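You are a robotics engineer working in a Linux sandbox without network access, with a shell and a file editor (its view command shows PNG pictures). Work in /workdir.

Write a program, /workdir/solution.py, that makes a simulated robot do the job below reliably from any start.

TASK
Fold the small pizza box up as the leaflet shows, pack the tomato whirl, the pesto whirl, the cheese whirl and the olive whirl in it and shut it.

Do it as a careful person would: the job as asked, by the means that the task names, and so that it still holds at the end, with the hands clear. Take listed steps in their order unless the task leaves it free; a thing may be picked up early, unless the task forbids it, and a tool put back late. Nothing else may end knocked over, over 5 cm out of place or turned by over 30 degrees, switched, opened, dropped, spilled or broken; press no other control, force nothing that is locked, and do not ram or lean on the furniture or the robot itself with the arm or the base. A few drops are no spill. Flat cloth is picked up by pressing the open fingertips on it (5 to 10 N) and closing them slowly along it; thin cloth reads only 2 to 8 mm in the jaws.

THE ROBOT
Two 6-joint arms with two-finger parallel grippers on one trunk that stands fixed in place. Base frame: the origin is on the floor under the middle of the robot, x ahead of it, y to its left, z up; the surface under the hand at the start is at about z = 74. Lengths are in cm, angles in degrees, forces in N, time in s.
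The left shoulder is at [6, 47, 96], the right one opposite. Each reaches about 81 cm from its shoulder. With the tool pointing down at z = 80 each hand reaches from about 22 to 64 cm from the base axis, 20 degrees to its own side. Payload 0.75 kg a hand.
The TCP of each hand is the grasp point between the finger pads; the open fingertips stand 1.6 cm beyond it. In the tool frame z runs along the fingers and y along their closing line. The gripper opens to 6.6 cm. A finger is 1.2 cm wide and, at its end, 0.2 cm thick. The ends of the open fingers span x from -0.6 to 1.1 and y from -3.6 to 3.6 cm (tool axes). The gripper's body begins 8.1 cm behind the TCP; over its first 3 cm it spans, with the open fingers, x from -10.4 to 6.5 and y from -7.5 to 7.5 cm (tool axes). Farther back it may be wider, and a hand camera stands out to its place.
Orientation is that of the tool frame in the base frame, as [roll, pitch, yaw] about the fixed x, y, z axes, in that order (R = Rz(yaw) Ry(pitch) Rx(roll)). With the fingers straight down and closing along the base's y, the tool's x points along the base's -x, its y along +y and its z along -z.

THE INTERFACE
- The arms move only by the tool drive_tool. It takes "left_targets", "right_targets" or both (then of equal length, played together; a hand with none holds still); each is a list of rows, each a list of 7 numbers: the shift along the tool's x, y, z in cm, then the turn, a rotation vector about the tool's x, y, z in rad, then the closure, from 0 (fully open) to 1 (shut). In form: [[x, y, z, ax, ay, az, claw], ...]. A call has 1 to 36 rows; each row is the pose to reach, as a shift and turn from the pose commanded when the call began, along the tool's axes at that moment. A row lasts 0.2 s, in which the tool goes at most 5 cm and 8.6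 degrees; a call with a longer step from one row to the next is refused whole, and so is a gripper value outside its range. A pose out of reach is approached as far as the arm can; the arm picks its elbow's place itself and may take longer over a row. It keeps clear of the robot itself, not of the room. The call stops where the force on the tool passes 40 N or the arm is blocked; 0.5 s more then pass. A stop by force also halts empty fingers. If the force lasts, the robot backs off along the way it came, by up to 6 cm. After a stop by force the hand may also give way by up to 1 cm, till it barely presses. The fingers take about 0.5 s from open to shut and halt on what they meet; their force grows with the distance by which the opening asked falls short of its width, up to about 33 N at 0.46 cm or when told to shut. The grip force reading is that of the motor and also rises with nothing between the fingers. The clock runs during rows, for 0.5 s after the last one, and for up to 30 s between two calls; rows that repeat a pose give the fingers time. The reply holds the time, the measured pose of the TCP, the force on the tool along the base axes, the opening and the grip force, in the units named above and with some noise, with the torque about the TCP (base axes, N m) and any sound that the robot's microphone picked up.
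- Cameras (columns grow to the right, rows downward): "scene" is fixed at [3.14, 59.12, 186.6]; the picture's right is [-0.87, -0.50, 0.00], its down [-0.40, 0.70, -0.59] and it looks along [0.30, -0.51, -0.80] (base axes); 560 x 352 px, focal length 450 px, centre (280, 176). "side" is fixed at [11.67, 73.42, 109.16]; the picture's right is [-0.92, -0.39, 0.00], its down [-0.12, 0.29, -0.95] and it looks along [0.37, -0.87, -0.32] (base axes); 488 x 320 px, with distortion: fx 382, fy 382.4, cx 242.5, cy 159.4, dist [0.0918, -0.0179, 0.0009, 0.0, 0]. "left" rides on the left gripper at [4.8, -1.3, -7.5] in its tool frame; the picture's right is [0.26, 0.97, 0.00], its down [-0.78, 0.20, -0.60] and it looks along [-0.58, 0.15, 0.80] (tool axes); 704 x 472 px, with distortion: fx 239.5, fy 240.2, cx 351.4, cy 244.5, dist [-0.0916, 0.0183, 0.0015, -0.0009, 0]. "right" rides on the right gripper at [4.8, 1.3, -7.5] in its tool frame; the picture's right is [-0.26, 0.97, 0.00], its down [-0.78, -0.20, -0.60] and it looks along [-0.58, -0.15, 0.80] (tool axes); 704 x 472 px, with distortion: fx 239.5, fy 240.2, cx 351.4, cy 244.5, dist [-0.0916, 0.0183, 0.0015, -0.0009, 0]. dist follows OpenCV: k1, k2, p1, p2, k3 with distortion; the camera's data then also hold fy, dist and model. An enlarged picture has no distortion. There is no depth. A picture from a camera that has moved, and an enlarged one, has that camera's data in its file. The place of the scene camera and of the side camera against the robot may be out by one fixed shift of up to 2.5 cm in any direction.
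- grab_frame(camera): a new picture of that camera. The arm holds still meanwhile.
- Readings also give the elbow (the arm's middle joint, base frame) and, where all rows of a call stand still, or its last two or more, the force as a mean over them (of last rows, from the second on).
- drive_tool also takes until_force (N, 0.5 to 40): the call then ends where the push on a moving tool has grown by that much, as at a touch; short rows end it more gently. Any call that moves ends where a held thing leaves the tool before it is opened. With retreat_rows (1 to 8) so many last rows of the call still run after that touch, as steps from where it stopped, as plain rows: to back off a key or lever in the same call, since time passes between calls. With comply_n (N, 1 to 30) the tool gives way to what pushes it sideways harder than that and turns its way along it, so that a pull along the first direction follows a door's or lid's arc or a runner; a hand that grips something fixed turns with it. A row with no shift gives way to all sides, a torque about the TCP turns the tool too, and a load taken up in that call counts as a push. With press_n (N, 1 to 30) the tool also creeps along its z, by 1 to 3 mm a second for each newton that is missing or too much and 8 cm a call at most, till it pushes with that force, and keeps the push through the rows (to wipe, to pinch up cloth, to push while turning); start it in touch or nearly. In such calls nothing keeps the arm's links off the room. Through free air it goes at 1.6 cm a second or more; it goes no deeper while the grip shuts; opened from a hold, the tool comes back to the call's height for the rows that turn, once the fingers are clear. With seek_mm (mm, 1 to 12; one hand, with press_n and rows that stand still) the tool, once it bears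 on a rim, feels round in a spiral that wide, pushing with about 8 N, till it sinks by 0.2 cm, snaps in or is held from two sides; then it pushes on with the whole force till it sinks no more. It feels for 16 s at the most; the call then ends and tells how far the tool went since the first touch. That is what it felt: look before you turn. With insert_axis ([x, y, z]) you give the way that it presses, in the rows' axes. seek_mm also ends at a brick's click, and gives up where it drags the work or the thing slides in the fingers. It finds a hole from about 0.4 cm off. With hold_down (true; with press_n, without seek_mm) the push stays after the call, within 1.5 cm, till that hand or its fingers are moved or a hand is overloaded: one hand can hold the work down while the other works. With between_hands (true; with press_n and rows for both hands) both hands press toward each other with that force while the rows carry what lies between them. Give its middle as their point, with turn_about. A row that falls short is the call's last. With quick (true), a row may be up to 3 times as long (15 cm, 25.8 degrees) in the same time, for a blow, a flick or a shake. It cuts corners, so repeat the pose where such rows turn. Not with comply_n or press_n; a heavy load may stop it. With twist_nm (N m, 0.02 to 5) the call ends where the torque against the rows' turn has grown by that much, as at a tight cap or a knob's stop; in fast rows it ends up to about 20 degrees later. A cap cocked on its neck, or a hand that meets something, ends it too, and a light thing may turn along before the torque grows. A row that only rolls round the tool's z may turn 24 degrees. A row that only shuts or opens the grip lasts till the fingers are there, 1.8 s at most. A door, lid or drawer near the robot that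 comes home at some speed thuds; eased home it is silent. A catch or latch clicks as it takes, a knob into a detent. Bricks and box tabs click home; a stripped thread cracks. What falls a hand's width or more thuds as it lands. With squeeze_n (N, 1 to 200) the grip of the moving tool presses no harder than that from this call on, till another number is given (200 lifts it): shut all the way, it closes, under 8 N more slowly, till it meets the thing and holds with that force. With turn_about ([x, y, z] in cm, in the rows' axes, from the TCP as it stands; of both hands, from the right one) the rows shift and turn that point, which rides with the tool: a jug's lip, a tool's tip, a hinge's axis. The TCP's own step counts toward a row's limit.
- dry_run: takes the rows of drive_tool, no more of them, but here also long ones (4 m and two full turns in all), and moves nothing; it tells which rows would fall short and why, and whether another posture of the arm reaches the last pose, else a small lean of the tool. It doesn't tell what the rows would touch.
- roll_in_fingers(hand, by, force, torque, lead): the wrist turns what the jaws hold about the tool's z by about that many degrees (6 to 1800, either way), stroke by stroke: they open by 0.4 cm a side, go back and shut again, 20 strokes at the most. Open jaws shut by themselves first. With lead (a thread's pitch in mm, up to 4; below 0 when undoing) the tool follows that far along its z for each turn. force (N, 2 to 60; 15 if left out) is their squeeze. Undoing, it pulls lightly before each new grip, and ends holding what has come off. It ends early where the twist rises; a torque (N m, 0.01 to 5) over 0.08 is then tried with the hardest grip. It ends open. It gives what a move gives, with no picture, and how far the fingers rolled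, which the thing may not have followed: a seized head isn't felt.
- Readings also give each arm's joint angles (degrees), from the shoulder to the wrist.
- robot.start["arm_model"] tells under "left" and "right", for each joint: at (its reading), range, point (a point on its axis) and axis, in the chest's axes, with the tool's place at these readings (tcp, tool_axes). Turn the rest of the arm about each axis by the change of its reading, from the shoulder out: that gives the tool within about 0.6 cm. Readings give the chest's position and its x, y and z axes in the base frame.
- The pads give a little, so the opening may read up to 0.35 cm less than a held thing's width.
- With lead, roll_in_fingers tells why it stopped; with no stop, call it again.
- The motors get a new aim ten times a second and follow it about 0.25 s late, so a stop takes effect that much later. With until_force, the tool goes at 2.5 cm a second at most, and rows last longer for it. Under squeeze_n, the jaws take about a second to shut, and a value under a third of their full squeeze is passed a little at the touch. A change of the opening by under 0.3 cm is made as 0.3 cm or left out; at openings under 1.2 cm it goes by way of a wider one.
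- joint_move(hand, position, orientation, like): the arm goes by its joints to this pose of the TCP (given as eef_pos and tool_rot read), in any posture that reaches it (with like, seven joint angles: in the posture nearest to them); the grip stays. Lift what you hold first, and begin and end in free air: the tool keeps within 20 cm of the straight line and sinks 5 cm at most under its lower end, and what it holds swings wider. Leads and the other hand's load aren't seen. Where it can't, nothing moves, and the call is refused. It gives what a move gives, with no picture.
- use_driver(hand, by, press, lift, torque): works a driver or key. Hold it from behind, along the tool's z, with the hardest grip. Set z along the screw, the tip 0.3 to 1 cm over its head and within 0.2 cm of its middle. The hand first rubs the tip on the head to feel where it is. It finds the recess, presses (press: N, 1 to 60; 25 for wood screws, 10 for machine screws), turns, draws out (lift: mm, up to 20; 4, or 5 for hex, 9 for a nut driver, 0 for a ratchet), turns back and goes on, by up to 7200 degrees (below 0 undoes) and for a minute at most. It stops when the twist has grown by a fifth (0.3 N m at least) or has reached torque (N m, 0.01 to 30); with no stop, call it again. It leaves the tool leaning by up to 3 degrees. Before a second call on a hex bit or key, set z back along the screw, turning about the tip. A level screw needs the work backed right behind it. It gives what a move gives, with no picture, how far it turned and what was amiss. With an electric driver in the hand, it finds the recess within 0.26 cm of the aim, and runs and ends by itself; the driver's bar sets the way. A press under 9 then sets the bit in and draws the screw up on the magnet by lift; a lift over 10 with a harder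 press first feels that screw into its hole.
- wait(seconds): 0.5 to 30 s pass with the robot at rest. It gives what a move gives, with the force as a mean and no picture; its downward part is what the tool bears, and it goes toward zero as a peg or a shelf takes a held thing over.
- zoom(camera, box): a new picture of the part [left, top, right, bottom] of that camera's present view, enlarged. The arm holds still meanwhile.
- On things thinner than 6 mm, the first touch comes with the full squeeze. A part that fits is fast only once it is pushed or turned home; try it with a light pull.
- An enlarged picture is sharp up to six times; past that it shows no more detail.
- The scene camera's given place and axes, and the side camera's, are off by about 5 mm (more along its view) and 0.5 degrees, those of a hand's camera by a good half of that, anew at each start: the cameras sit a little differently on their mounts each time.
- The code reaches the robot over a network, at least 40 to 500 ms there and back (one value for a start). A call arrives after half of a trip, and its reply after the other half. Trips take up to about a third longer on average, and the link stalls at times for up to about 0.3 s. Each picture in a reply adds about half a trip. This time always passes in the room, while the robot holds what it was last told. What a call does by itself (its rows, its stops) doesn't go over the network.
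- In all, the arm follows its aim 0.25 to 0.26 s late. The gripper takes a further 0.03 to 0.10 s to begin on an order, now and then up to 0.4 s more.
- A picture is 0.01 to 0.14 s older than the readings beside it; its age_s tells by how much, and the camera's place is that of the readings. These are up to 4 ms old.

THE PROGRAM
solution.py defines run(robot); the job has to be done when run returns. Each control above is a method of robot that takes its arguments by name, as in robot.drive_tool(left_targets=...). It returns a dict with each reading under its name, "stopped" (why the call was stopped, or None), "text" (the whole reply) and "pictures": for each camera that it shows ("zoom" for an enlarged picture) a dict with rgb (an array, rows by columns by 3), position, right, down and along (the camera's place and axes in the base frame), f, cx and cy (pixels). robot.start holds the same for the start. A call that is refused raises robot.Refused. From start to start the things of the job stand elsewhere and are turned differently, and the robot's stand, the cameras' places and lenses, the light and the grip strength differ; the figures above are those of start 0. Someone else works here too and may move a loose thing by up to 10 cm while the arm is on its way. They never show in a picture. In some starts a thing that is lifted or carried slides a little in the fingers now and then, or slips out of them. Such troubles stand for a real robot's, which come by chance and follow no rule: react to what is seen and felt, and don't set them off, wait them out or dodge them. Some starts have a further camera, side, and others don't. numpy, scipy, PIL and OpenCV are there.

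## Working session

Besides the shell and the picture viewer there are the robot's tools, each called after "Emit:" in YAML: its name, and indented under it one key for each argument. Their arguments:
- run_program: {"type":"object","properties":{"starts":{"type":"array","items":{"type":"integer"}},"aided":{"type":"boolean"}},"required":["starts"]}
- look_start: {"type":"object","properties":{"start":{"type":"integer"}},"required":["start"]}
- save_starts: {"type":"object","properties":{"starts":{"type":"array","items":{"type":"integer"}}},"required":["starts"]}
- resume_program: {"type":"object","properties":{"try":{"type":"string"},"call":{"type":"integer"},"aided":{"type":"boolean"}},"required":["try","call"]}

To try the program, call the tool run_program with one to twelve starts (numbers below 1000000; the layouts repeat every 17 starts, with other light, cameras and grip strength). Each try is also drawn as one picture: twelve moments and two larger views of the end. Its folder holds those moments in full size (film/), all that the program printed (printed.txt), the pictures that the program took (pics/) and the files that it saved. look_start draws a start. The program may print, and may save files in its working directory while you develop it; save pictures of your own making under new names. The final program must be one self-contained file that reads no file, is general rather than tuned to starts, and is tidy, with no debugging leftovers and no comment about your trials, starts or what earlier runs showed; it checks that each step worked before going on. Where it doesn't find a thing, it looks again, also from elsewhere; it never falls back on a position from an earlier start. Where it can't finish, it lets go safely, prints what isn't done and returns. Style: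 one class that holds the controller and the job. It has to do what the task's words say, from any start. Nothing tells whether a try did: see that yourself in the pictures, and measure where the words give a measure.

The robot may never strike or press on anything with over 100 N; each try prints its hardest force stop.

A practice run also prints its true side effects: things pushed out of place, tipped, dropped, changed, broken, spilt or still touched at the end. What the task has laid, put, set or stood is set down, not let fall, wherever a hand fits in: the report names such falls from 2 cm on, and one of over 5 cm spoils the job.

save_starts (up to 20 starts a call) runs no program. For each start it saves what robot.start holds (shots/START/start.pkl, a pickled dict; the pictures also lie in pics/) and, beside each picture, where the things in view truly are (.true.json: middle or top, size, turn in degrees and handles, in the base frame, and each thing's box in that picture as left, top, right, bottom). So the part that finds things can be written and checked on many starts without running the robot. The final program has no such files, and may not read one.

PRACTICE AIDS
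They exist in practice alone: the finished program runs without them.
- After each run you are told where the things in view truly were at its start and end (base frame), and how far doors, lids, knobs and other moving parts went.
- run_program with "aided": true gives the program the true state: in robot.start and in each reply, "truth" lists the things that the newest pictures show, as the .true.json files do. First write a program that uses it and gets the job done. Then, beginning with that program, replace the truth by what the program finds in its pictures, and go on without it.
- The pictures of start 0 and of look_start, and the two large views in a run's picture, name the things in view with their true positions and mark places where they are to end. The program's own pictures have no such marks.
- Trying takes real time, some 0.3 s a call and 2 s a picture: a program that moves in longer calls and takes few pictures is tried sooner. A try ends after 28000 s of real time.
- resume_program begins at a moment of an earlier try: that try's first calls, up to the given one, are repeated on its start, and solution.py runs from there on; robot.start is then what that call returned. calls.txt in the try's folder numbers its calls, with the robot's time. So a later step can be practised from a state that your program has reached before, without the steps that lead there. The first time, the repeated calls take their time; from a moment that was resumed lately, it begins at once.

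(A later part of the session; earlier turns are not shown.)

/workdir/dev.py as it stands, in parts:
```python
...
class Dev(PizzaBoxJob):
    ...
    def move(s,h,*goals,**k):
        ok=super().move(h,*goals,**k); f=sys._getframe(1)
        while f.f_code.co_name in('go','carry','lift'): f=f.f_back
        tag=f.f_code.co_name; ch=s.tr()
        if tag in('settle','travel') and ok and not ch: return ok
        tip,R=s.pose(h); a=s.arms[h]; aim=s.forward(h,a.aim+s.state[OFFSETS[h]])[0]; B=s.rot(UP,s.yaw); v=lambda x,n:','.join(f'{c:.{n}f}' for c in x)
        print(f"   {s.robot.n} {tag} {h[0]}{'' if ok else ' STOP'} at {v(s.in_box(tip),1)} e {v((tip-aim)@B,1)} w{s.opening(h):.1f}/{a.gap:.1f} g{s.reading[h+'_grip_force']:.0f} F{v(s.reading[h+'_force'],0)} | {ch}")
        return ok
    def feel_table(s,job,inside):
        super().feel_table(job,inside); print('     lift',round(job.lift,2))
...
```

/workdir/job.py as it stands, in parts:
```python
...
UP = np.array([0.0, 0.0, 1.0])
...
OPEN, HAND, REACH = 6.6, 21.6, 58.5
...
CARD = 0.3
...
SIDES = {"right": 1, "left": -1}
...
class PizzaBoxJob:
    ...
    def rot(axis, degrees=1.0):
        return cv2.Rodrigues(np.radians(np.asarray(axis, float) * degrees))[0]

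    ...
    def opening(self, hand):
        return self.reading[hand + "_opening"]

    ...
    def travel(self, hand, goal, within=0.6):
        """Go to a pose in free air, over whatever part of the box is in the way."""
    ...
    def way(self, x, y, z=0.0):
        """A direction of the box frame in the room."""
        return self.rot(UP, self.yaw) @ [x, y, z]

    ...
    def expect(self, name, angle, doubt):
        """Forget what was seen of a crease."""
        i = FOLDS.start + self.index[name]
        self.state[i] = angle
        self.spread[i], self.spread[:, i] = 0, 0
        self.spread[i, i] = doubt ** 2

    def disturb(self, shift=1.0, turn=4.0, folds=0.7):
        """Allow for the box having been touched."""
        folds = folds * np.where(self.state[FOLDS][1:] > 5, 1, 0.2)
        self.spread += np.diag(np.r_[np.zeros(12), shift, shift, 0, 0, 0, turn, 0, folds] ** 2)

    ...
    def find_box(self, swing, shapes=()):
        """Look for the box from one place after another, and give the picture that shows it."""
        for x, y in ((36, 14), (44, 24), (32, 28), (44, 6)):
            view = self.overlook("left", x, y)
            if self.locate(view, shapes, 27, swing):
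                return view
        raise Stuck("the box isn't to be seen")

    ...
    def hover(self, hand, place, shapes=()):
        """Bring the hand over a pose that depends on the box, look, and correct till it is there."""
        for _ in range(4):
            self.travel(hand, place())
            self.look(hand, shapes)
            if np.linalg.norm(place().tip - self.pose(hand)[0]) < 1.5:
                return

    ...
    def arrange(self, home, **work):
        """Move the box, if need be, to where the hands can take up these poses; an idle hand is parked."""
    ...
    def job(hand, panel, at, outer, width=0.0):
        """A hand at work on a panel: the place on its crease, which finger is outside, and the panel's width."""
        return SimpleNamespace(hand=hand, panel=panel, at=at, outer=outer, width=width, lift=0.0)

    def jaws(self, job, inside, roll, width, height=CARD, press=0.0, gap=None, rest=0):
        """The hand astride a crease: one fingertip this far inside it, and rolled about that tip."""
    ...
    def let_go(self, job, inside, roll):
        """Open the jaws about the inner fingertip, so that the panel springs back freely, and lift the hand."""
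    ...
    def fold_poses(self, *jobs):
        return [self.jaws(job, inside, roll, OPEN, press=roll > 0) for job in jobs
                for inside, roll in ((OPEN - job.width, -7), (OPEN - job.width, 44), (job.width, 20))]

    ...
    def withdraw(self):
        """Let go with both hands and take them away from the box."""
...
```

```bash
cd /workdir && cat fl; sed -n '/    def fold_sides/,/    def fork/p' p4_job.py | head -40;  sed -n '/    def fold_wings/,/    def raise_lid/p' p4_job.py
```

```text
#!/bin/sh
# compact view of a folding step: ./fl RUN_start FROM TO
awk "/== $2 /{f=1} /== $3 /{if(f){print; exit}} f" /workdir/runs/$1/log.txt | python3 -c "
import sys,re
o=[];last=''
for l in sys.stdin:
    if l.startswith(('==','Trying')): o.append('\n'+l.strip()[:70]+'\n')
    elif ' bring ' in l: o.append('BRING'+l.split('->')[1].strip().replace('  ',' '))
    elif re.match(r'\s+\d+ (prise|bend|let_go)',l):
        a=l.split('|'); w=a[0].split(); t=re.findall(r'(?:[rl][sw]|fl)=(\S+)',a[1])
        if w[1]!=last and w[1]!='let_go': o.append('\n '+w[0]+' '+w[1]+' '+' '.join(re.findall(r'[rl][sw]=|fl=',a[1])))
        last=w[1]; o.append(('=>' if w[1]=='let_go' else '')+('!' if 'STOP' in l else '')+(','.join(t) or '.')+'('+re.search(r' w(\S+?)/',l)[1]+')')
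    elif ' look ' in l: o.append('L('+' '.join(re.findall(r'(?:[rl][sw]|fl)=\S+|e\(\S+|FAIL',l))+')'); last=''
print(' '.join(o))"
    def fold_sides(self):
        jobs = [self.job("left", f"{side} side", (8.15 * sign, -2), -sign, 5.1) for side, sign in SIDES.items()]
        self.arrange((40, 17), left=self.fold_poses(*jobs))
        here = np.array([[*self.state[PLACE][:2], self.yaw]])
        for job in sorted(jobs, key=lambda job: -min(self.slack(here, {"left": self.fold_poses(job)})[0], 1)):
            self.fold(job, (40, 17), 73, 146, 40)

    def fold_wings(self):
        for side, sign in SIDES.items():
            self.fold(self.job("right", f"{side} wing", (7.7 * sign, 24), sign, 4.3), (38, 14), 86, 172, 30)

    def fold_flap(self):
        self.fold(self.job("right", "flap", (0, 30.05), -1, 4.3), (38, 14), 40, 125, 30)

    # ------------------------------------------------------------------ the ears

    def fork(self, side, end, flip, angle, gap, lift=0.0, wall=86):
    def fold_wings(self):
        for side, sign in SIDES.items():
            self.fold(self.job("right", f"{side} wing", (7.7 * sign, 24), sign, 4.3), (38, 14), 86, 172, 30)

    def fold_flap(self):
        self.fold(self.job("right", "flap", (0, 30.05), -1, 4.3), (38, 14), 40, 125, 30)

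    # ------------------------------------------------------------------ the ears

    def fork(self, side, end, flip, angle, gap, lift=0.0, wall=86):
        """The jaws round an ear from above, with the ear and its side wall at these angles."""
        name, y = f"{side} {end} ear", 12.6 if end == "back" else -12.6
        point = self.placed(name, (SIDES[side] * 10.6, y), {name: angle, f"{side} side": wall})[0]
        across = flip * self.placed(name, (0, 0), {name: angle, f"{side} side": 90})[1][:, 2]
        return self.goal(point + lift * UP, np.c_[np.cross(UP, across), across, -UP], gap)

    def fold_ear(self, side, end, target):
        """Take an ear between the left hand's fingers and turn it well past square."""
        name, rest = f"{side} {end} ear", 0.6 * (target - 12)
        flip = min((1, -1), key=lambda flip: self.strain(
            "left", [self.fork(side, end, flip, angle, 0) for angle in (0, 50, 100, 150)]))
        self.expect(name, self.angle(name), 7)
        for _ in range(4):
            self.hover("left", lambda: self.fork(side, end, flip, self.angle(name), OPEN, 8))
            first, wall = self.angle(name), self.angle(f"{side} side")
            if first > 72:
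                return
            self.settle("left", self.fork(side, end, flip, first, 4, 4.5, wall))
            self.go("left", self.fork(side, end, flip, first, 4, 0, wall), self.fork(side, end, flip, first, 0.6), step=1, hold=3)
            self.go("left", *[self.fork(side, end, flip, angle, 0.6) for angle in np.linspace(first, target, 18)], hold=2)
            self.go("left", *[self.fork(side, end, flip, angle, 0.6) for angle in np.linspace(target, rest, 8)],
                    self.fork(side, end, flip, rest, 2.5), self.goal(rest=2), self.fork(side, end, flip, rest, 2.5, 8))
            self.expect(name, rest - 6, 15)
            self.disturb(0.3, 1, 3)
        raise Stuck(f"the {name} doesn't stay in")

    def fold_ears(self, end):
        forks = [self.fork(side, end, 1, angle, 0) for side in SIDES for angle in (0, 70, 150)]
        self.arrange((38, 17), left=forks, right=[self.pinning("right", 24, press=1)])
        self.pin("right", 24)
        for side in SIDES:
            self.fold_ear(side, end, 152 if end == "front" else 156)
        self.lift("right")

    def round_corner(self, side, angle, flip, height=3.2):
        """One fingertip outside the side wall and the other behind its back ear, with the ear at this angle."""
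        sign, sine, cosine = SIDES[side], np.sin(np.radians(angle)), np.cos(np.radians(angle))
        room = np.interp(angle, (60, 80, 105, 170), (1.1, 1.0, 0.25, 0.15))
        anvil = self.spot(sign * (8.15 + room), np.interp(angle, (60, 150), (6.6, 4.2)), height)
        pusher = self.spot(sign * (8.15 - 4.1 * sine + room * cosine), 8.33 + 4.1 * cosine + room * sine, height)
        across = flip * self.unit(pusher - anvil)
        return self.goal((anvil + pusher) / 2, np.c_[np.cross(UP, across), across, -UP],
                         min(np.linalg.norm(pusher - anvil), OPEN))

    def square_ear(self, side):
        """Squeeze a back ear flat against its side wall, so that it stays square."""
        name = f"{side} back ear"
        for pinches in range(4):
            self.arrange((38, 18), left=[self.round_corner(side, angle, 1) for angle in (65, 170)])
            flip = min((1, -1), key=lambda flip: self.strain("left", [self.round_corner(side, angle, flip) for angle in (65, 170)]))
            self.hover("left", lambda: self.round_corner(side, 62, flip, 12))
            if pinches and self.angle(name) > 90 - 4 * pinches:
                return
            first = np.clip(self.angle(name) - 15, 55, 70)
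            self.settle("left", self.round_corner(side, first, flip, 6.5))
            self.go("left", self.round_corner(side, first, flip), step=1)
            goals = [self.round_corner(side, angle, flip) for angle in np.linspace(first, 178, 16)]
            self.move("left", *goals, hold=2)
            self.go("left", *goals[::-2], goals[0], self.round_corner(side, first, flip, 12))
            self.expect(name, 90, 8)
            self.disturb(2, 4)
        raise Stuck(f"the {name} doesn't stay square")

    def square_ears(self):
        for side in SIDES:
            self.square_ear(side)

    # ------------------------------------------------------------------ the front wall

    def outer_tip(self, inside, height, roll, width=OPEN, push=(0, 0), rest=0):
        """The left hand astride the front crease, placed by its outer fingertip, which pushes inward and down."""
        goal = self.jaws(self.job("left", "front", (0, -8.65), 1), inside + width * np.cos(np.radians(roll)), roll, width,
                         height - width * np.sin(np.radians(roll)), rest=rest)
        goal.finger, goal.push = width / 2, self.way(0, push[0], -push[1])
        return goal

    def astride(self, inner, outer, press=0.0, rest=0):
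        """The left hand with its two fingertips at these places, each given as (inside the front crease, height)."""
        inward, up = np.subtract(inner, outer)
        goal = self.outer_tip(*outer, -np.degrees(np.arctan2(up, inward)), np.hypot(inward, up), (0, press), rest)
        goal.finger = 0
        return goal

    def on_strip(self, reach, *angles):
        """A place on the outside of the inner wall, as (inside the front crease, height), at these angles."""
        point, turn = self.placed("inner", (0, -14.5 - reach), zip(STRIP, angles))
        return self.in_box(point - CARD / 2 * turn[:, 2])[1:] + [8.65, 0]

    def look_at_strip(self, shapes):
        self.hover("left", lambda: self.outer_tip(-7, 12, -25), shapes)

    def curl_strip(self):
        """Lift the flat strip's edge off the table with a fingertip that bears hard on it."""
        self.settle("left", self.outer_tip(-11.7, 1.2, -6))
        self.go("left", self.outer_tip(-11.7, 0, -6, push=(0, 6), rest=1), self.outer_tip(-10.85, 0, -6, push=(14, 5), rest=1), step=0.4)
        goals = []
        for angle in np.radians(np.linspace(5, 46, 7)):
            slant = max(angle - 0.25, 0)
            goals.append(self.outer_tip(-5.5 - 5.35 * np.cos(angle), 5.35 * np.sin(angle), -6,
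                                        push=(15 * np.cos(slant), 15 * np.sin(slant))))
        self.move("left", *goals, step=0.7)
        self.go("left", self.outer_tip(-11.7, 4.5, -6), self.outer_tip(-11.7, 8, -6))

    def raise_strip(self):
        """Take the strip's raised edge up on the outer finger's pad."""
        inside, height = self.on_strip(5)
        low = max(height - 1.5, 0.35 * height)
        self.settle("left", self.outer_tip(inside - 1.2, height + 1, -10))
        path = [(inside - 1.2, low), (inside + 0.7, low), (-9.7, 1.6), (-9.2, 2.8), (-8.1, 4.9), (-6.4, 6.8), (-4.2, 8.2),
                (-1.8, 8.9), (0.5, 8.9)]
        self.move("left", *[self.outer_tip(*point, -10) for point in path], step=0.6)
        self.go("left", self.outer_tip(-4, 9.5, -10), self.outer_tip(-8, 10, -10), self.outer_tip(-9, 14, -10))

    def push_front(self):
        """Push the front wall upright once, so that it stays half raised."""
        def behind_wall(angle, clear=0.0):
            sine, cosine = np.sin(np.radians(angle)), np.cos(np.radians(angle))
            return self.outer_tip(-4 * cosine - CARD / 2 * sine - clear, 4 * sine, -25)

        first = self.angle("front")
        self.settle("left", self.outer_tip(*(self.on_strip(5) + [-2, 1]), -25))
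        self.go("left", behind_wall(first, 2.5), step=1.5)
        self.move("left", *[behind_wall(angle) for angle in np.linspace(first, 92, 5)], step=0.6, hold=2)
        self.go("left", behind_wall(60), behind_wall(45, 1), self.outer_tip(-7, 12, -25), step=1.5)

    def stand_front(self):
        """Work the strip up off the table in stages while the right hand holds the base down."""
        poses = [self.outer_tip(-11.7, 0, -6), self.outer_tip(0.5, 8.9, -10), self.outer_tip(0, 4, -25)]
        self.arrange((38, 16), left=poses, right=[self.pinning("right", 4.5)])
        self.look_at_strip(SHAPES)
        self.pin("right", 4.5)
        curled = False
        for _ in range(10):
            if self.angle("front") > 30:
                return self.lift("right")
            if self.angle("front") > 17:
                self.push_front()
            elif curled or self.on_strip(5)[1] > 1:
                self.raise_strip()
                curled = False
            else:
                self.curl_strip()
                curled = True
            self.disturb(0.3, 1, 2)
            self.look_at_strip(SHAPES[:5])
        raise Stuck("the front wall doesn't come up")

    def on_back_ears(self, height, gap, press=0.0):
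        """The right hand leant far over, with the flanks of its fingers across both back ears."""
        frame = self.pointing(self.yaw - 90, 60, self.yaw - 90)
        along = 8.33 + 4.3 * np.cos(np.radians(np.clip(self.angle("left back ear", "right back ear") / 2, 70, 92)))
        return self.goal(self.spot(0, along, height) - frame @ [1.7, 0, -5.3], frame, gap, -press * UP)

    def hold_sides(self):
        """Keep both side walls upright, and the box in its place, by pressing the back ears down."""
        self.hover("right", lambda: self.on_back_ears(13, OPEN))
        self.settle("right", self.on_back_ears(7.2, OPEN))
        for height, gap, press in ((5.8, OPEN, 2), (5.7, OPEN, 10), (5.4, 5.6, 13), (5.1, 4.7, 15), (4.9, 4.0, 15)):
            if not self.move("right", self.on_back_ears(height, gap, press), step=0.4, hold=2):
                self.go("right", self.goal(push=-11 * UP), hold=2)
                break
        for side in SIDES:
            self.expect(f"{side} side", 90, 3)
            self.expect(f"{side} front ear", self.angle(f"{side} front ear") + 5, 5)
        self.disturb(0.3, 1)

    def rolling(self, reach, front, top, inner, clear=0.0, press=0.0):
        """One fingertip on the outside of the inner wall and the other behind the front wall, at these angles."""
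        upper = self.on_strip(reach, front, top, inner) - [clear, 0]
        height = min(3.6 * np.sin(np.radians(front)), upper[1])
        inside = min(-height / np.tan(np.radians(front)) - 0.2, upper[0] - 0.47 * (upper[1] - height))
        return self.astride(upper, (inside, height), press)

    def roll_strip(self):
        """Push the strip over the ears with one finger while the other props the front wall."""
        now = [self.angle(name) for name in STRIP]
        start = self.rolling(1.6, *now, 2)
        before = start.tip - 2.5 * start.frame[:, 2]
        self.settle("left", self.goal(before + 5 * UP, start.frame, start.gap), 1)
        self.settle("left", self.goal(before, start.frame, start.gap))
        stages = ((1.6, (0, 0, 0), 0), (1.6, (55, 25, 25), 0), (1.5, (75, 35, 30), 0), (1.4, (88, 45, 30), 1),
                  (1.3, (90, 62, 35), 3), (1.3, (90, 80, 40), 5), (1.3, (90, 97, 45), 7), (2.4, (90, 94, 50), 4),
                  (3.4, (90, 92, 54), 3))
        path = [self.rolling(reach, *np.maximum(angles, now), 0, press) for reach, angles, press in stages]
        self.go("left", start, *path[:5], step=0.6, turn=3)
        self.go("right", self.on_back_ears(5.6, 4.6), self.on_back_ears(7.5, 6), self.on_back_ears(13, OPEN), step=0.8)
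        for goal in (*path[5:], self.astride((2.9, 1), (-0.9, 1.7), 3)):
            self.go("left", goal, step=0.6, turn=3)

    def pinch_wall(self):
        """Close the jaws on the inner wall, little by little, while they turn upright."""
        job = self.job("left", "front", (0, -8.65), 1)
        for inside, roll in zip(np.linspace(2.6, 0.8, 7), np.linspace(11, 0, 7)):
            height = 1 + 0.1 * (2.6 - inside)
            width = (inside + 0.15) * np.cos(np.radians(roll)) + (5.25 - height) * np.sin(np.radians(roll))
            self.go("left", self.jaws(job, inside, roll, width, height, 3, width - 0.3), hold=2, squeeze_n=20)

    def stroke_wall(self):
        """Squeeze the inner wall till its tabs are over their slots, stroke it down and let go."""
        self.go("left", self.goal(gap=0), hold=4, squeeze_n=30)
        self.go("left", self.goal(gap=0), hold=2, squeeze_n=8)
        if self.opening("left") < 1.3:
            self.move("left", self.jaws(self.job("left", "front", (0, -8.65), 1), 0.8, 0, 0.9, 0.8, 13, 0), hold=3)
        self.arms["left"].gap = self.opening("left")
        self.go("left", self.astride((1.8, 1.2), (-1, 1.2)), self.astride((2.3, 1.5), (-4.3, 1.5), rest=2),
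                self.astride((2.3, 10), (-4.3, 10)), step=1.5, squeeze_n=200)
        self.disturb(1, 3, 2)
        self.hover("left", lambda: self.on_top(12), SHAPES[4:])

    def on_top(self, height, press=0.0):
        """The left hand's open fingertips on the top of the front wall."""
        return self.goal(self.spot(0, -8.1, height), self.pointing(self.facing("left")), OPEN, -press * UP)

    def seat_tabs(self):
        """Press on the rolled wall till both tabs have clicked into their slots."""
        for most in (20, 24, 26):
            if self.angle("front") < 75:
                break
            self.travel("left", self.on_top(6.5), 0.2)
            self.move("left", self.on_top(5.6), self.on_top(5.4, most / 2), self.on_top(5.4, most), step=0.4, hold=4)
            self.lift("left", 7)
            self.look("left", SHAPES[4:])
            if self.clicks >= 2 or self.angle("front") < 75:
                return self.angle("front") > 75
            self.settle("left", self.astride((2.3, 6.5), (-1.5, 6.5)))
            self.go("left", self.astride((2.3, 1.1), (-1.5, 1.1)), step=1)
            self.stroke_wall()
        return False

    def roll_front(self):
        """Roll the strip over the front ears and press its tabs home."""
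        if min(self.angle(f"{side} back ear") for side in SIDES) < 72:
            self.fold_ears("back")
        poses = [self.rolling(2.5, 42, 30, 13), self.astride((2.9, 1), (-0.9, 1.7)), self.on_top(5)]
        self.arrange((38, 17), left=poses, right=[self.on_back_ears(5, OPEN)])
        self.look_at_strip(SHAPES[3:])
        if self.angle("front") < 75:
            self.hold_sides()
            self.look("left")
            self.clicks = 0
            self.roll_strip()
            self.pinch_wall()
            self.stroke_wall()
        if not self.seat_tabs():
            raise Stuck("the tabs aren't in their slots")
        for name in (*STRIP, "left side", "right side", "left front ear", "right front ear"):
            self.expect(name, 90, 1)
        self.disturb(0.3, 1)

    # ------------------------------------------------------------------ the back wall and the lid

    def by_wing(self, back, gap, above=0.0):
        """The right hand's jaws on the outer corner of the right wing, with the back wall this far up."""
        point = self.placed("right wing", (10.6, 26.3), {"back": back, "lid": 0, "right wing": 90})[0]
        return self.goal(point + above * UP, self.pointing(self.facing("right")), gap)

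    def raise_lid(self):
```

```bash
cd /workdir && ./fl 086_start42 6 7; ./fl 086_start43 6 7
```

```text
== 6 square the back ears: ok t=803 | rbe=98 rs=89 lbe=99 ls=89 rfe=90
 BRING[ 39. 14. 180.] L(e(0.9,-0.5,-1)) L(FAIL e(0.4,-0.6,-3)) 
Trying to fold the wings: the box isn't where it was expected.
 L(e(0.7,-0.6,-1) rw=-0 lw=-0) L(e(0.8,-0.4,-1) lw=0/0) 
 354 prise  .(6.6) .(5.3) .(4.8) .(4.7) .(4.7) =>.(6.6) L(e(0.8,-0.4,-1) rw=-0/0) 
 369 prise  .(6.6) 2(5.5) .(4.9) .(4.9) .(4.4) =>.(6.6) L(e(0.9,-0.4,-1) rw=0/2) 
 381 prise  .(6.6) 26(5.8) 38(5.5) 49(5.3) 59(4.9) =>28(6.6) L(e(0.8,-0.3,-1) rw=13/28) 
 392 prise  .(6.6) .(6.3) 46(6.0) 63(5.5) 76(5.1) =>37(6.6) L(e(0.9,-0.3,-1) rw=13/37) 
 402 prise  .(6.6) 55(4.9) 69(4.6) 80(4.4) 85(4.4) =>45(6.6) L(e(0.8,-0.3,-1) rw=8/45) 
 414 prise  .(6.5) 53(5.5) 68(4.9) =>45(6.6) L(e(0.8,-0.3,-1) rw=5/45) 
 425 prise  .(6.6) 52(5.5) 68(4.9) =>45(6.6) L(e(0.8,-0.3,-1) rw=4/45) 
 436 prise  .(6.5) 54(5.5) 70(4.9) 77(4.8) 87(4.5) =>47(6.6) L(e(0.8,-0.2,-1) rw=3/47) 
 449 prise  .(6.6) 55(5.4) 72(4.9) =>47(6.6) L(e(0.8,-0.3,-1) rw=3/47) 
 461 prise  .(6.6) 53(5.5) 68(4.9) =>47(6.6) L(e(0.8,-0.3,-1) rw=2/47) 
 471 prise  .(6.5) 57(5.4) 74(4.8) =>47(6.6) L(e(0.7,-0.3,-1) rw=4/47) 
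 481 prise  .(6.6) 54(5.3) 68(4.7) =>47(6.6) L(e(0.8,-0.3,-1) rw=-0/47) 
 493 prise  .(6.5) 55(5.3) 71(4.7) =>47(6.6) L(e(0.8,-0.2,-1) rw=2/47) 
 503 prise  .(6.6) 53(5.3) 70(4.7) =>47(6.6) L(e(0.7,-0.2,-1) rw=3/47) 
 513 prise  .(6.6) .(5.4) 66(4.8) =>47(6.6) L(e(0.8,-0.2,-1) rw=0/47) 
 524 prise  .(6.5) 52(5.4) 70(4.8) =>47(6.6) 
Trying to fold the wings: the right wing doesn't stay up.
 L(e(0.8,-0.5,-1) rw=45 lw=-0) L(e(0.7,-0.4,-1) lw=1/0) 
 537 prise  .(6.6) 69(4.9) 86(4.3) 102(3.8) 119(3.0) =>62(6.6) L(e(0.7,-0.3,-2) rw=62/62) 
 547 bend  .(6.6) 80(5.4) 111(3.9) 140(2.6) 167(1.1) =>88(6.6) L(e(0.7,-0.2,-1) rw=86/88) 
 558 bend  .(6.6) 105(4.5) 125(3.8) 150(2.6) 172(0.9) =>96(6.6) L(e(0.7,-0.3,-1) rw=100/96) L(e(0.8,-0.3,-1)) 
 576 prise  .(6.6) .(5.5) .(5.0) .(4.7) =>.(6.6) BRING[ 38. 13. 180.] L(e(0.6,-0.3,-1) lw=-0) L(e(0.7,-0.2,-1)) 
 593 prise  .(6.5) .(5.5) .(5.0) .(5.0) .(4.5) =>.(6.6) L(e(0.7,-0.3,-1) lw=-0/0) 
 608 prise  .(6.5) .(5.4) .(4.9) .(4.9) .(4.3) =>.(6.6) L(e(0.7,-0.2,-1) lw=-0/0) 
 622 prise  .(6.5) .(5.4) .(4.9) .(4.8) .(4.4) =>.(6.6) L(e(0.7,-0.2,-1) lw=-0/0) 
 638 prise  .(6.5) .(5.5) .(4.8) =>.(6.6) L(e(0.7,-0.2,-1) lw=-0/0) 
 651 prise  .(6.6) .(5.5) .(4.8) =>.(6.6) L(e(0.7,-0.1,-1) lw=-0/0) 
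 663 prise  .(6.5) .(5.3) .(4.8) .(4.8) .(4.3) =>.(6.6) L(e(0.7,-0.1,-1) lw=-0/0) 
 678 prise  .(6.6) .(5.5) .(5.0) .(4.6) =>.(6.6) L(e(0.7,-0.1,-1) lw=-0/0) 
 692 prise  .(6.6) .(5.4) .(4.7) =>.(6.6) L(e(0.7,-0.2,-1) lw=-0/0) 
 705 prise  .(6.5) .(5.3) .(4.8) .(4.8) .(4.3) =>.(6.6) L(e(0.7,-0.3,-1) lw=-0/0) 
 720 prise  .(6.5) .(5.4) .(4.7) =>.(6.6) L(e(0.7,-0.2,-0) lw=-0/0) 
 732 prise  .(6.6) .(5.5) .(5.0) .(4.8) =>.(6.6) L(e(0.8,-0.2,-1) lw=-0/0) 
 745 prise  .(6.5) .(5.3) .(4.8) .(4.7) .(4.3) =>.(6.6) L(e(0.7,-0.3,-1) lw=-0/0) 
 760 prise  .(6.6) .(5.3) .(4.7) .(4.7) .(4.2) =>.(6.6) L(e(0.8,-0.3,-0) lw=-0/0) 
 775 prise  .(6.5) 23(5.8) 12(5.0) =>.(6.6) L(e(0.8,-0.3,-0) lw=8/12) 
 788 prise  .(6.5) 35(5.7) 39(5.1) 44(5.0) 20(4.6) =>.(6.6) 
Trying to fold the wings: the left wing doesn't stay up.
 L(e(0.7,-0.2,-1) rw=94 lw=18) BRING[ 39. 14. 180.] L(e(0.7,-0.2,-1) lw=19) L(e(0.6,-0.3,-0) lw=19) L(e(0.5,-0.2,-0) lw=18/20) BRING[ 38. 13. 180.] L(e(0.5,-0.2,-0)) L(e(0.5,-0.2,-0)) 
 819 prise  .(6.6) .(6.2) 36(6.0) 52(5.5) 67(5.0) =>32(6.6) L(e(0.6,-0.2,-0) lw=28/32) 
 829 prise  .(6.6) 44(5.4) 66(4.9) 84(4.3) 98(3.5) =>50(6.6) L(e(0.6,-0.2,-0) lw=48/50) 
 840 prise  .(6.6) 67(4.9) 84(4.3) 101(3.7) 116(2.9) =>61(6.6) BRING[ 38. 13. 180.] L(e(0.6,-0.4,-0) lw=56) L(e(0.6,-0.4,-0)) L(e(0.7,-0.3,0)) 
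 863 bend  .(6.6) 77(5.3) 109(3.8) 137(2.5) 164(1.2) =>87(6.6) L(e(0.7,-0.3,-1) lw=85/87) 
 873 bend  .(6.6) 100(4.7) 127(3.7) 150(2.6) 171(0.9) =>94(6.6) L(e(0.7,-0.3,-1) lw=93/94) 
== 7 fold the wings: ok t=2024 | rbe=97 rw=95 rs=89 lbe=98 lw=94 fl=1 


== 6 square the back ears: ok t=751 | rbe=98 rs=89 rfe=90 fr=89 lbe=96
 BRING[ 39. 14. 180.] L(e(-0.6,0.2,1)) L(e(-0.6,0.2,1)) L(e(-0.6,-0.1,1)) 
 338 prise  .(6.6) 24(5.8) 36(5.7) 48(5.3) 59(5.0) =>28(6.6) L(e(-0.6,-0.0,0) rw=15/28) 
 348 prise  .(6.6) .(6.1) 45(5.7) 62(5.3) 74(5.0) =>37(6.6) L(e(-0.6,-0.0,0) rw=13/37) 
 358 prise  .(6.6) 40(5.2) 57(4.8) 68(4.7) 79(4.5) =>41(6.6) L(e(-0.5,-0.1,0) rw=9/41) 
 370 prise  .(6.5) 49(5.5) 63(5.0) 75(4.7) 83(4.5) =>44(6.6) L(e(-0.5,-0.1,0) rw=6/44) 
 382 prise  .(6.6) 49(5.4) 66(4.8) 74(4.7) =>44(6.6) L(e(-0.5,-0.0,1) rw=5/44) 
 393 prise  .(6.5) 50(5.3) 65(4.8) 74(4.7) =>44(6.6) L(e(-0.5,-0.0,1) rw=4/44) 
 405 prise  .(6.6) 51(5.3) 67(4.8) 76(4.7) =>44(6.6) L(e(-0.5,-0.1,1) rw=3/44) 
 416 prise  .(6.5) 50(5.4) 67(4.8) 75(4.7) =>44(6.6) L(e(-0.5,-0.1,1) rw=4/44) 
 428 prise  .(6.6) 50(5.3) 66(4.8) =>44(6.6) L(e(-0.5,-0.1,1) rw=2/44) 
 439 prise  .(6.6) 50(5.5) 66(4.9) =>44(6.6) L(e(-0.5,-0.2,1) rw=3/44) 
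 449 prise  .(6.6) .(5.2) 58(4.9) 71(4.6) =>44(6.6) L(e(-0.5,-0.1,1) rw=4/44) 
 461 prise  .(6.6) 48(5.4) 61(5.0) 74(4.7) =>44(6.6) L(e(-0.5,-0.1,0) rw=3/44) 
 472 prise  .(6.6) 52(5.3) 69(4.7) =>44(6.6) L(e(-0.5,-0.1,0) rw=3/44) 
 483 prise  .(6.5) 50(5.2) 65(4.8) 74(4.7) 82(4.5) =>46(6.6) L(e(-0.6,-0.1,0) rw=1/46) 
 497 prise  .(6.5) 53(5.3) 69(4.7) =>46(6.6) L(e(-0.5,-0.1,0) rw=2/46) 
 507 prise  .(6.6) 48(5.3) 59(5.0) 72(4.7) =>46(6.6) 
Trying to fold the wings: the right wing doesn't stay up.
 L(e(-0.8,-0.3,0) rw=45 lw=-0) L(e(-0.7,-0.2,0) lw=0/0) 
 521 prise  .(6.6) 68(4.9) 84(4.4) 101(3.7) 118(3.1) =>62(6.5) L(e(-0.6,-0.2,1) rw=61/62) 
 531 bend  .(6.5) 80(5.3) 110(3.9) 140(2.5) 166(1.2) =>!141(2.2) =>88(6.6) L(e(-0.7,-0.1,0) rw=85/88) 
 543 bend  .(6.6) 98(4.5) 119(3.8) !121(3.8) =>88(6.6) L(e(-0.6,-0.1,0) rw=85/88) BRING[ 38. 13. 180.] L(e(-0.6,-0.1,0)) L(e(-0.5,-0.2,0)) L(e(-0.5,-0.2,0)) 
 571 prise  .(6.5) 24(5.9) 11(5.1) =>.(6.6) L(e(-0.5,-0.2,1) lw=9/11) 
 584 prise  .(6.6) 35(5.6) 40(5.0) 48(4.9) !24(4.5) =>.(6.6) L(e(-0.5,-0.3,1) lw=26/24) L(e(-0.5,-0.2,1) lw=24/24) 
 597 prise  .(6.6) .(6.5) 50(5.9) 74(5.0) 107(3.5) =>57(6.6) L(e(-0.5,-0.3,1) lw=55/57) 
 607 bend  .(6.6) 65(5.5) 90(4.8) 112(3.5) 135(2.6) =>71(6.6) L(e(-0.5,-0.3,1) lw=69/71) 
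 619 bend  .(6.6) 86(5.7) 118(4.1) 145(2.8) 172(0.9) =>92(6.6) L(e(-0.5,-0.4,0) lw=91/92) 
== 7 fold the wings: ok t=1439 | rbe=98 rs=89 rw=87 rfe=90 fr=89 lbe=9
```

```bash
cd /workdir && cat ps.py; python3 ps.py 086; awk '$1>=577 && $1<=625 || /lift/' runs/086_start42/log.txt | grep -v "^ *lift" | cut -c1-150 | head -36; grep "lift " runs/086_start42/log.txt | tr -d '\n' | sed 's/ *lift//g'
```

```text
import re,glob,sys,collections
rows=collections.defaultdict(list)
for g in sys.argv[1:]:
  for f in sorted(glob.glob(f'runs/{g}*/log.txt')):
    L=[l for l in open(f) if '!!' not in l and ' settle ' not in l]; ang=collections.defaultdict(int)
    for i,l in enumerate(L):
        m=re.match(r'\s+\d+ prise (\w)( STOP)? at (\S+) e (\S+) w(\S+)/6.6 g\S+ F(\S+)',l)
        if m and ' prise ' not in L[i-1]:
            x,y,z=map(float,m[3].split(',')); p='fl' if y>29 else ('r' if x>0 else 'l')+('w' if y>15 else 's')
            if ang[p]<12:
                j=i; mx=0
                while ' prise ' in L[j]:
                    t=re.search(r' '+p+r'=(\S+)',L[j].split('|')[1]); mx=max(mx,int(t[1]) if t else 0); j+=1
                rows[f.split('/')[1][:3]+'/'+f.split('/')[1][9:],p].append((mx,abs(x) if p!='fl' else y,z,m[4],m[6],bool(m[2])))
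        if '|' in l:
            for k,v in re.findall(r' ([rl][sw]|fl)=(-?\d+)',l.split('|')[1]): ang[k]=int(v)
tot=collections.defaultdict(lambda:[0,0,0,0])
for (r,p),v in rows.items():
    tot[p][0]+=sum(a[0]>15 for a in v); tot[p][1]+=len(v); tot[p][2]+=v[0][0]>15; tot[p][3]+=1
    print(r,p,''.join('+' if a[0]>15 else '!' if a[5] else '-' for a in v)[:14].ljust(14),' '.join(f"[{a[1]} z{a[2]} F{a[4]}]" for a in (v[:1]+v[1:][-1:])))
print(dict(tot))
086/12 rs +              [9.7 z0.1 F-8,9,21]
086/12 ls ++             [9.8 z0.4 F13,-6,22] [9.8 z0.4 F9,-6,20]
086/12 rw +              [8.6 z-0.0 F-9,-14,21]
086/12 lw ---++          [8.3 z0.2 F7,6,20] [8.4 z0.3 F12,10,22]
086/12 fl +              [31.1 z0.3 F-9,-12,23]
086/13 rs +              [10.1 z0.3 F-11,5,24]
086/13 ls -++            [10.0 z0.3 F14,-7,20] [9.8 z0.2 F10,-4,24]
086/13 rw +              [8.5 z0.4 F-7,-8,22]
086/13 lw ++             [8.7 z0.4 F11,10,19] [8.4 z0.3 F10,8,22]
086/13 fl +              [30.8 z0.3 F-8,-7,22]
086/2 rs +              [9.8 z0.1 F-11,9,24]
086/2 ls ++             [9.8 z0.4 F7,-4,22] [9.6 z0.4 F13,-6,22]
086/2 rw +              [8.7 z-0.1 F-8,-10,20]
086/2 lw -+             [8.5 z0.4 F16,13,18] [8.5 z0.4 F12,10,21]
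086/2 fl +              [30.7 z0.3 F-8,-8,20]
086/37 rs +              [10.2 z0.3 F-5,-4,24]
086/37 ls --++           [9.7 z0.2 F13,-8,21] [9.6 z0.2 F10,-5,22]
086/37 rw -+             [8.4 z0.3 F-6,-10,23] [8.7 z0.2 F-8,-11,24]
086/37 lw ------++       [8.2 z0.3 F11,10,21] [8.5 z0.2 F5,4,22]
086/37 fl +              [30.9 z0.2 F-7,-9,23]
086/38 rs +              [9.6 z0.5 F-6,5,20]
086/38 ls ++             [9.8 z0.4 F10,-4,22] [9.6 z0.4 F11,-7,22]
086/38 rw -+             [8.3 z0.4 F-4,-8,23] [8.2 z0.4 F-5,-6,21]
086/38 lw +              [8.6 z0.5 F11,8,22]
086/38 fl +              [30.5 z0.5 F-8,-9,22]
086/40 rs !!!!+          [10.4 z0.3 F3,-4,5] [10.3 z0.3 F-16,12,33]
086/40 ls +++            [9.7 z0.4 F12,-6,20] [9.6 z0.4 F10,-6,22]
086/40 rw ++             [8.4 z0.3 F-6,-9,20] [8.3 z0.3 F-7,-10,22]
086/40 lw +              [8.6 z0.3 F10,7,19]
086/40 fl +              [30.6 z0.3 F-7,-7,20]
086/41 rs !!!!-+         [10.5 z0.9 F1,-4,5] [10.3 z0.7 F-16,10,27]
086/41 ls +              [10.0 z0.7 F16,-8,21]
086/41 rw +              [8.3 z0.4 F-4,-9,20]
086/41 lw ++             [8.5 z0.3 F14,11,20] [8.4 z0.3 F12,10,20]
086/41 fl +              [30.7 z0.4 F-4,-6,18]
086/42 rs +              [10.0 z0.3 F-11,10,27]
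086/42 ls ++             [9.6 z0.2 F13,-6,22] [9.6 z0.2 F12,-7,21]
086/42 rw --+            [8.3 z0.4 F-5,-7,21] [8.5 z0.3 F-5,-7,20]
086/42 lw -------------- [8.5 z0.3 F17,14,10] [8.7 z0.3 F11,8,22]
086/42 fl +              [30.7 z0.3 F-7,-6,20]
086/43 rs +              [10.3 z0.4 F-14,9,27]
086/43 ls ++             [9.8 z0.4 F15,-9,20] [9.9 z0.4 F15,-8,20]
086/43 rw +              [8.5 z0.4 F-6,-8,21]
086/43 lw ++             [8.5 z0.4 F14,11,20] [8.6 z0.4 F15,12,18]
086/43 fl +              [30.9 z0.5 F-8,-9,21]
086/45 rs +              [10.1 z0.4 F-11,8,23]
086/45 ls ++             [9.8 z0.3 F12,-6,20] [9.7 z0.2 F12,-6,24]
086/45 rw +              [8.3 z0.3 F-5,-11,22]
086/45 lw +              [8.5 z0.4 F16,11,23]
086/45 fl +              [30.9 z0.5 F-7,-8,22]
086/5 rs +              [9.6 z0.5 F-8,9,23]
086/5 ls --+++          [9.7 z0.3 F13,-8,21] [9.8 z0.4 F14,-8,20]
086/5 rw -+             [8.9 z0.4 F-10,-10,25] [8.3 z0.3 F-3,-7,20]
086/5 lw -+             [8.6 z0.4 F5,2,23] [8.5 z0.4 F12,10,19]
086/5 fl +              [31.2 z0.4 F-9,-16,27]
086/50 rs +              [10.1 z0.3 F-13,6,24]
086/50 ls -++            [9.6 z0.3 F14,-8,18] [9.8 z0.3 F14,-8,19]
086/50 rw +              [8.4 z0.4 F-7,-10,21]
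086/50 lw --------+      [8.5 z0.4 F13,11,20] [8.5 z0.4 F11,11,21]
086/50 fl +              [30.9 z0.4 F-8,-11,22]
{'rs': [12, 21, 10, 12], 'ls': [25, 31, 8, 12], 'rw': [13, 18, 8, 12], 'lw': [17, 50, 6, 12], 'fl': [12, 12, 12, 12]}
   577 prise r at -8.3,24.2,1.0 e -0.0,0.2,-0.2 w5.5/5.4 g0 F11,10,8 | 
   578 prise r at -7.9,24.3,1.3 e 0.1,0.3,-0.2 w5.0/4.9 g0 F10,7,9 | 
   579 prise r at -7.6,24.3,1.6 e 0.2,0.3,-0.2 w4.7/4.8 g0 F6,7,9 | @=38.4,14.2,182
   580 let_go r at -8.9,24.0,7.2 e -0.0,0.0,0.1 w6.6/6.6 g0 F-1,-1,-7 | 
  581 bring [ 39.2  13.9 181.2] -> [ 38.  13. 180.]
 583 look l ok 28/88 [28, -10] box 39.0,13.9,181 e(0.6,-0.3,-1) lw=-0
 586 look r ok 42/125 [42, 42] box 39.1,14.0,181 e(0.7,-0.2,-1) 
   591 feel_table r at -9.3,24.1,0.5 e 0.1,0.1,0.0 w6.4/6.6 g0 F9,8,17 | 
   593 prise r at -8.5,24.2,0.3 e -0.2,0.2,-0.0 w6.5/6.6 g0 F8,6,14 | @=38.3,14.3,181
   594 prise r at -8.2,24.2,0.9 e 0.0,0.2,-0.2 w5.5/5.4 g0 F12,10,9 | 
   595 prise r at -7.9,24.3,1.3 e 0.2,0.3,-0.2 w5.0/4.9 g0 F10,10,8 | 
   596 prise r at -7.6,24.3,1.6 e 0.2,0.3,-0.2 w5.0/4.8 g0 F8,7,8 | 
   597 prise r at -7.2,24.4,1.7 e 0.3,0.4,-0.3 w4.5/4.6 g0 F5,5,8 | 
   598 let_go r at -8.9,24.0,7.4 e -0.0,-0.0,0.3 w6.6/6.6 g0 F-4,-1,-6 | 
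 600 look r ok 42/122 [42, 42] box 39.0,14.0,180 e(0.7,-0.3,-1) lw=-0/0
   604 feel_table r at -9.2,24.2,0.5 e 0.2,0.2,0.0 w6.5/6.6 g0 F6,6,17 | 
   608 prise r at -8.4,24.2,0.2 e -0.1,0.2,-0.1 w6.5/6.6 g0 F12,11,22 | @=38.2,14.3,181
   609 prise r at -8.1,24.3,0.9 e 0.1,0.3,-0.2 w5.4/5.4 g0 F11,10,10 | @=38.2,14.3,180
   610 prise r at -7.8,24.4,1.2 e 0.2,0.4,-0.2 w4.9/4.8 g0 F8,8,10 | 
   611 prise r at -7.5,24.3,1.5 e 0.3,0.3,-0.2 w4.9/4.7 g0 F5,6,11 | 
   612 prise r at -7.1,24.4,1.6 e 0.5,0.4,-0.4 w4.3/4.6 g0 F4,4,11 | 
   613 let_go r at -8.8,24.0,7.0 e 0.1,-0.0,-0.1 w6.6/6.6 g0 F-2,-2,-6 | 
 615 look r ok 41/125 [41, 44] box 38.9,14.1,179 e(0.7,-0.2,-1) to=81/89 lw=-0/0
   619 feel_table r at -9.2,24.1,0.4 e 0.2,0.1,-0.1 w6.5/6.6 g0 F15,12,17 | 
   622 prise r at -8.5,24.2,0.3 e -0.2,0.2,0.1 w6.5/6.6 g0 F14,10,20 | @=38.1,14.3,180
   623 prise r at -8.2,24.2,0.9 e 0.0,0.2,-0.1 w5.4/5.4 g0 F12,8,9 | @=38.2,14.4,180
   624 prise r at -7.8,24.2,1.2 e 0.2,0.2,-0.0 w4.9/4.8 g0 F9,7,10 | 
   625 prise r at -7.5,24.3,1.5 e 0.3,0.3,-0.1 w4.8/4.7 g0 F6,7,11 | 
 0.01 -0.02 -0.09 0.04 0.04 0.06 -0.01 -0.02 -0.05 -0.02 0.02 -0.01 -0.02 -0.02 0.02 -0.04 -0.02 0.09 0.08 0.04 -0.07 -0.08 -0.02 -0.07 0.03 0.0 -0.05 -0.04 0.03 -0.01 -0.06 -0.02 -0.03 -0.01
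```

```bash
cd /workdir && sed -n '/    def move(/,/    def park/p' p1_arm.py; sed -n '/    def hover/,/    def slack/p' p4_job.py; grep SAVED runs/086_start42/log.txt | head -8
```

```text
    def move(self, hand, *goals, step=2.5, turn=6.0, hold=0, carrying=False, **options):
        """Go through the goals. False if the hand was stopped on the way or lost what it was carrying."""
        arm = self.arms[hand]
        queue = self.steps(hand, self.plan(hand, goals, step, turn, hold))
        while queue:
            chunk, (origin, axes) = queue[:36], arm.sent
            rows = [np.r_[(tcp - origin) @ axes, np.radians(self.rotvec(axes.T @ frame)),
                          np.clip(1 - row.gap / OPEN, 0, 1)].tolist() for tcp, frame, row in chunk]
            self.reading = self.robot.drive_tool(**{hand + "_targets": rows}, **options)
            stopped = self.reading["stopped"]
            self.clicks += self.reading["text"].count("click")
            number = re.search(r"row (\d+)", stopped or "")
            done = min(int(number.group(1)), len(chunk)) if number else len(chunk)
            (tcp, frame, row), queue = chunk[done - 1], queue[done:]
            arm.sent, arm.aim, arm.sense, arm.load, arm.gap = (tcp, frame), row.aim, row.sense, row.load, row.gap
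            if stopped:
                self.recover(hand)
                if carrying or "left the tool" not in stopped:
                    return False
                queue = self.steps(hand, [row] + [entry[2] for entry in queue])
        return "out of reach" not in self.reading["text"]

    def go(self, hand, *goals, **options):
        if not self.move(hand, *goals, **options):
            raise Stuck(f"the {hand} hand was stopped")

    def settle(self, hand, goal, within=0.2):
        """Reach a pose in free air exactly, and learn what pose the arm was truly told."""
        arm, goals = self.arms[hand], []
        change = self.posture(hand, goal)[0] - arm.aim
        start, count = self.pose(hand)[0], int(abs(change[5]) / 60)
        for part in np.arange(1, count + 1) / (count + 1):
            midway = self.forward(hand, arm.aim + part * change + self.state[OFFSETS[hand]])[1]
            goals.append(self.goal(start + part * (goal.tip - start), midway))
        for _ in range(3):
            self.go(hand, *goals, self.goal(goal.tip, goal.frame, goal.gap), turn=8)
            goals = []
            (aimed, aimed_frame), (now, now_frame) = (self.forward(hand, q)[:2] for q in (arm.aim, self.joints(hand)))
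            miss, arm.aim = np.linalg.norm(now - aimed), self.joints(hand)
            if miss > 3:
                raise Stuck(f"the {hand} hand is held back")
            tcp, sent = arm.sent
            turned = self.rot(self.rotvec(now_frame @ aimed_frame.T), arm.gain) @ sent
            arm.sent = tcp + (sent - turned) @ TIP + arm.gain * (now - aimed), turned
            arm.gain = max(0.7 * arm.gain, 0.4)
            if miss < within:
                break

    def travel(self, hand, goal, within=0.6):
        """Go to a pose in free air, over whatever part of the box is in the way."""
        tip, card = self.pose(hand)[0], self.outline()
        apart = np.linalg.norm((card[:, None] - np.linspace(tip, goal.tip, 12))[..., :2], axis=2).min(1)
        clear = (card[:, 2] + np.select([apart < 7, apart < 13], [2.5, -2.5], -99)).max()
        if np.linalg.norm(goal.tip - tip) > 4:
            if tip[2] < clear - 0.5:
                self.go(hand, self.goal(np.r_[tip[:2], clear]))
            if goal.tip[2] < clear - 0.5:
                self.settle(hand, self.goal(np.r_[goal.tip[:2], clear], goal.frame, goal.gap), 3)
        self.settle(hand, goal, within)

    def lift(self, hand, height=10):
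        self.go(hand, self.goal(), self.goal(self.pose(hand)[0] + height * UP))

    def park(self, hand):
    def hover(self, hand, place, shapes=()):
        """Bring the hand over a pose that depends on the box, look, and correct till it is there."""
        for _ in range(4):
            self.travel(hand, place())
            self.look(hand, shapes)
            if np.linalg.norm(place().tip - self.pose(hand)[0]) < 1.5:
                return

    def carried_to(self, places, points):
        """Points that go with the box, were it at each of these places (x, y, yaw)."""
        x, y, z = self.in_box(np.array(points)).T
        moved = places[:, :1] + 1j * places[:, 1:2] + (x + 1j * y) * np.exp(1j * np.radians(places[:, 2:]))
        return np.stack(np.broadcast_arrays(moved.real, moved.imag, z + self.state[PLACE][2]), -1)

    def off_whirls(self, points):
        """The level distance of each point from the nearest loose whirl."""
        return np.linalg.norm(points[..., None, :2] - self.loose[:, :2], axis=-1).min(-1)

    def slack(self, places, work):
SAVED s0 at call 5
SAVED s1 at call 173
SAVED s2 at call 210
SAVED s3 at call 235
SAVED s4 at call 271
SAVED s5 at call 310
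SAVED s6 at call 334
SAVED s7 at call 880
```

```bash
cd /workdir && cat > e3.py <<'E'
from dev import *
def trial(s,job,name,skim=0.93,pre=0.4,bias=0,shut0=-6,shut1=-1,press=15,sq=9,wait=0,slow=1,lean=0,yaw=0,close=1.2,top=6,lo=-5.5):
    hand=job.hand; out=sys.stdout; sys.stdout=open('/dev/null','w')
    s.hover(hand,lambda: s.jaws(job,1.5,0,OPEN,9))
    inside=OPEN-job.width
    s.feel_table(job,inside-0.7)
    inward=-s.way(*s.outward[s.index[job.panel]])
    def J(*a,**k):
        g=s.jaws(job,*a,**k); g.frame=s.rot(UP,yaw)@s.rot(inward,lean)@g.frame; g.tip=g.tip+UP*0.4*abs(np.sin(np.radians(lean))); return g
    above=J(inside-0.5,-8,OPEN,1.8); inside+=pre
    landing=[J(inside-0.5-pre,-8,OPEN,skim,rest=1),J(inside,-8,OPEN,skim),J(inside,lo,OPEN,max(CARD,-0.102*lo),press)]
    tilts=np.r_[np.linspace(lo,0,9*slow),np.linspace(1.5,top,4*slow)]
    pinch=[J(inside-shut/4,tilt,OPEN-shut/2,max(CARD,-0.105*tilt),press,OPEN-close*shut) for tilt,shut in zip(tilts,np.interp(tilts,(shut0,shut1),(0,1)))]
    for g in pinch[2:2+bool(wait)]: g.rest=wait
    s.travel(hand,above,0.2)
    ok=s.move(hand,*landing,step=0.4,turn=2); a0=s.robot.T[job.panel]['now']; w0=s.opening(hand)
    ok=ok and s.move(hand,*pinch,squeeze_n=sq); a=s.robot.T[job.panel]['now']; w=s.opening(hand); F=s.reading[hand+'_force']
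    s.let_go(job,inside,top); r=s.robot.T[job.panel]['now']; s.expect(job.panel,0,1); s.disturb(0.5,1)
    sys.stdout=out; print(f"{name:14s} ok={int(ok)} lift {job.lift:.2f} land {a0:.0f} w{w0:.2f} -> {a:.0f} w{w:.2f} rest {r:.0f} F{np.round(F)} box {np.round(s.state[[12,13,17]],1)}")
def series(s,side,V,reps=2):
    sign=SIDES[side]; job=s.job("right",f"{side} wing",(7.7*sign,24),sign,4.3)
    for r in range(reps):
        for n,k in V.items():
            out=sys.stdout; sys.stdout=open('/dev/null','w'); s.arrange((38,14),right=s.fold_poses(job)); sys.stdout=out
            try: trial(s,job,n,**k)
            except Stuck as e: sys.stdout=out; print(n,e); s.withdraw()
V={'base':{},'pre.9':dict(pre=.9),'pre0':dict(pre=0),'skim.8':dict(skim=.8),'skim1.05':dict(skim=1.05),'early':dict(shut0=-7,shut1=-4.5),'wait':dict(shut0=-7,shut1=-4.5,wait=3),
   'sq5':dict(sq=5),'sq15':dict(sq=15),'press9':dict(press=9),'press20':dict(press=20),'slow':dict(slow=2),'lean+10':dict(lean=10),'lean-10':dict(lean=-10),'yaw+12':dict(yaw=12),'yaw-12':dict(yaw=-12),
   'lo-8':dict(lo=-8,shut0=-8.5,shut1=-3.5)}
E
cat > solution.py <<'E'
import sys
sys.path.insert(0,'/workdir')
from e3 import *
@guard
def run(robot):
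    d=Dev(robot,'086_start42/s6.pkl'); d.dump=False
    d.disturb(2,6,2); d.find_box(48,())
    series(d,'left',V)
E
python3 -c "import solution"
```

```text
(no output)
```

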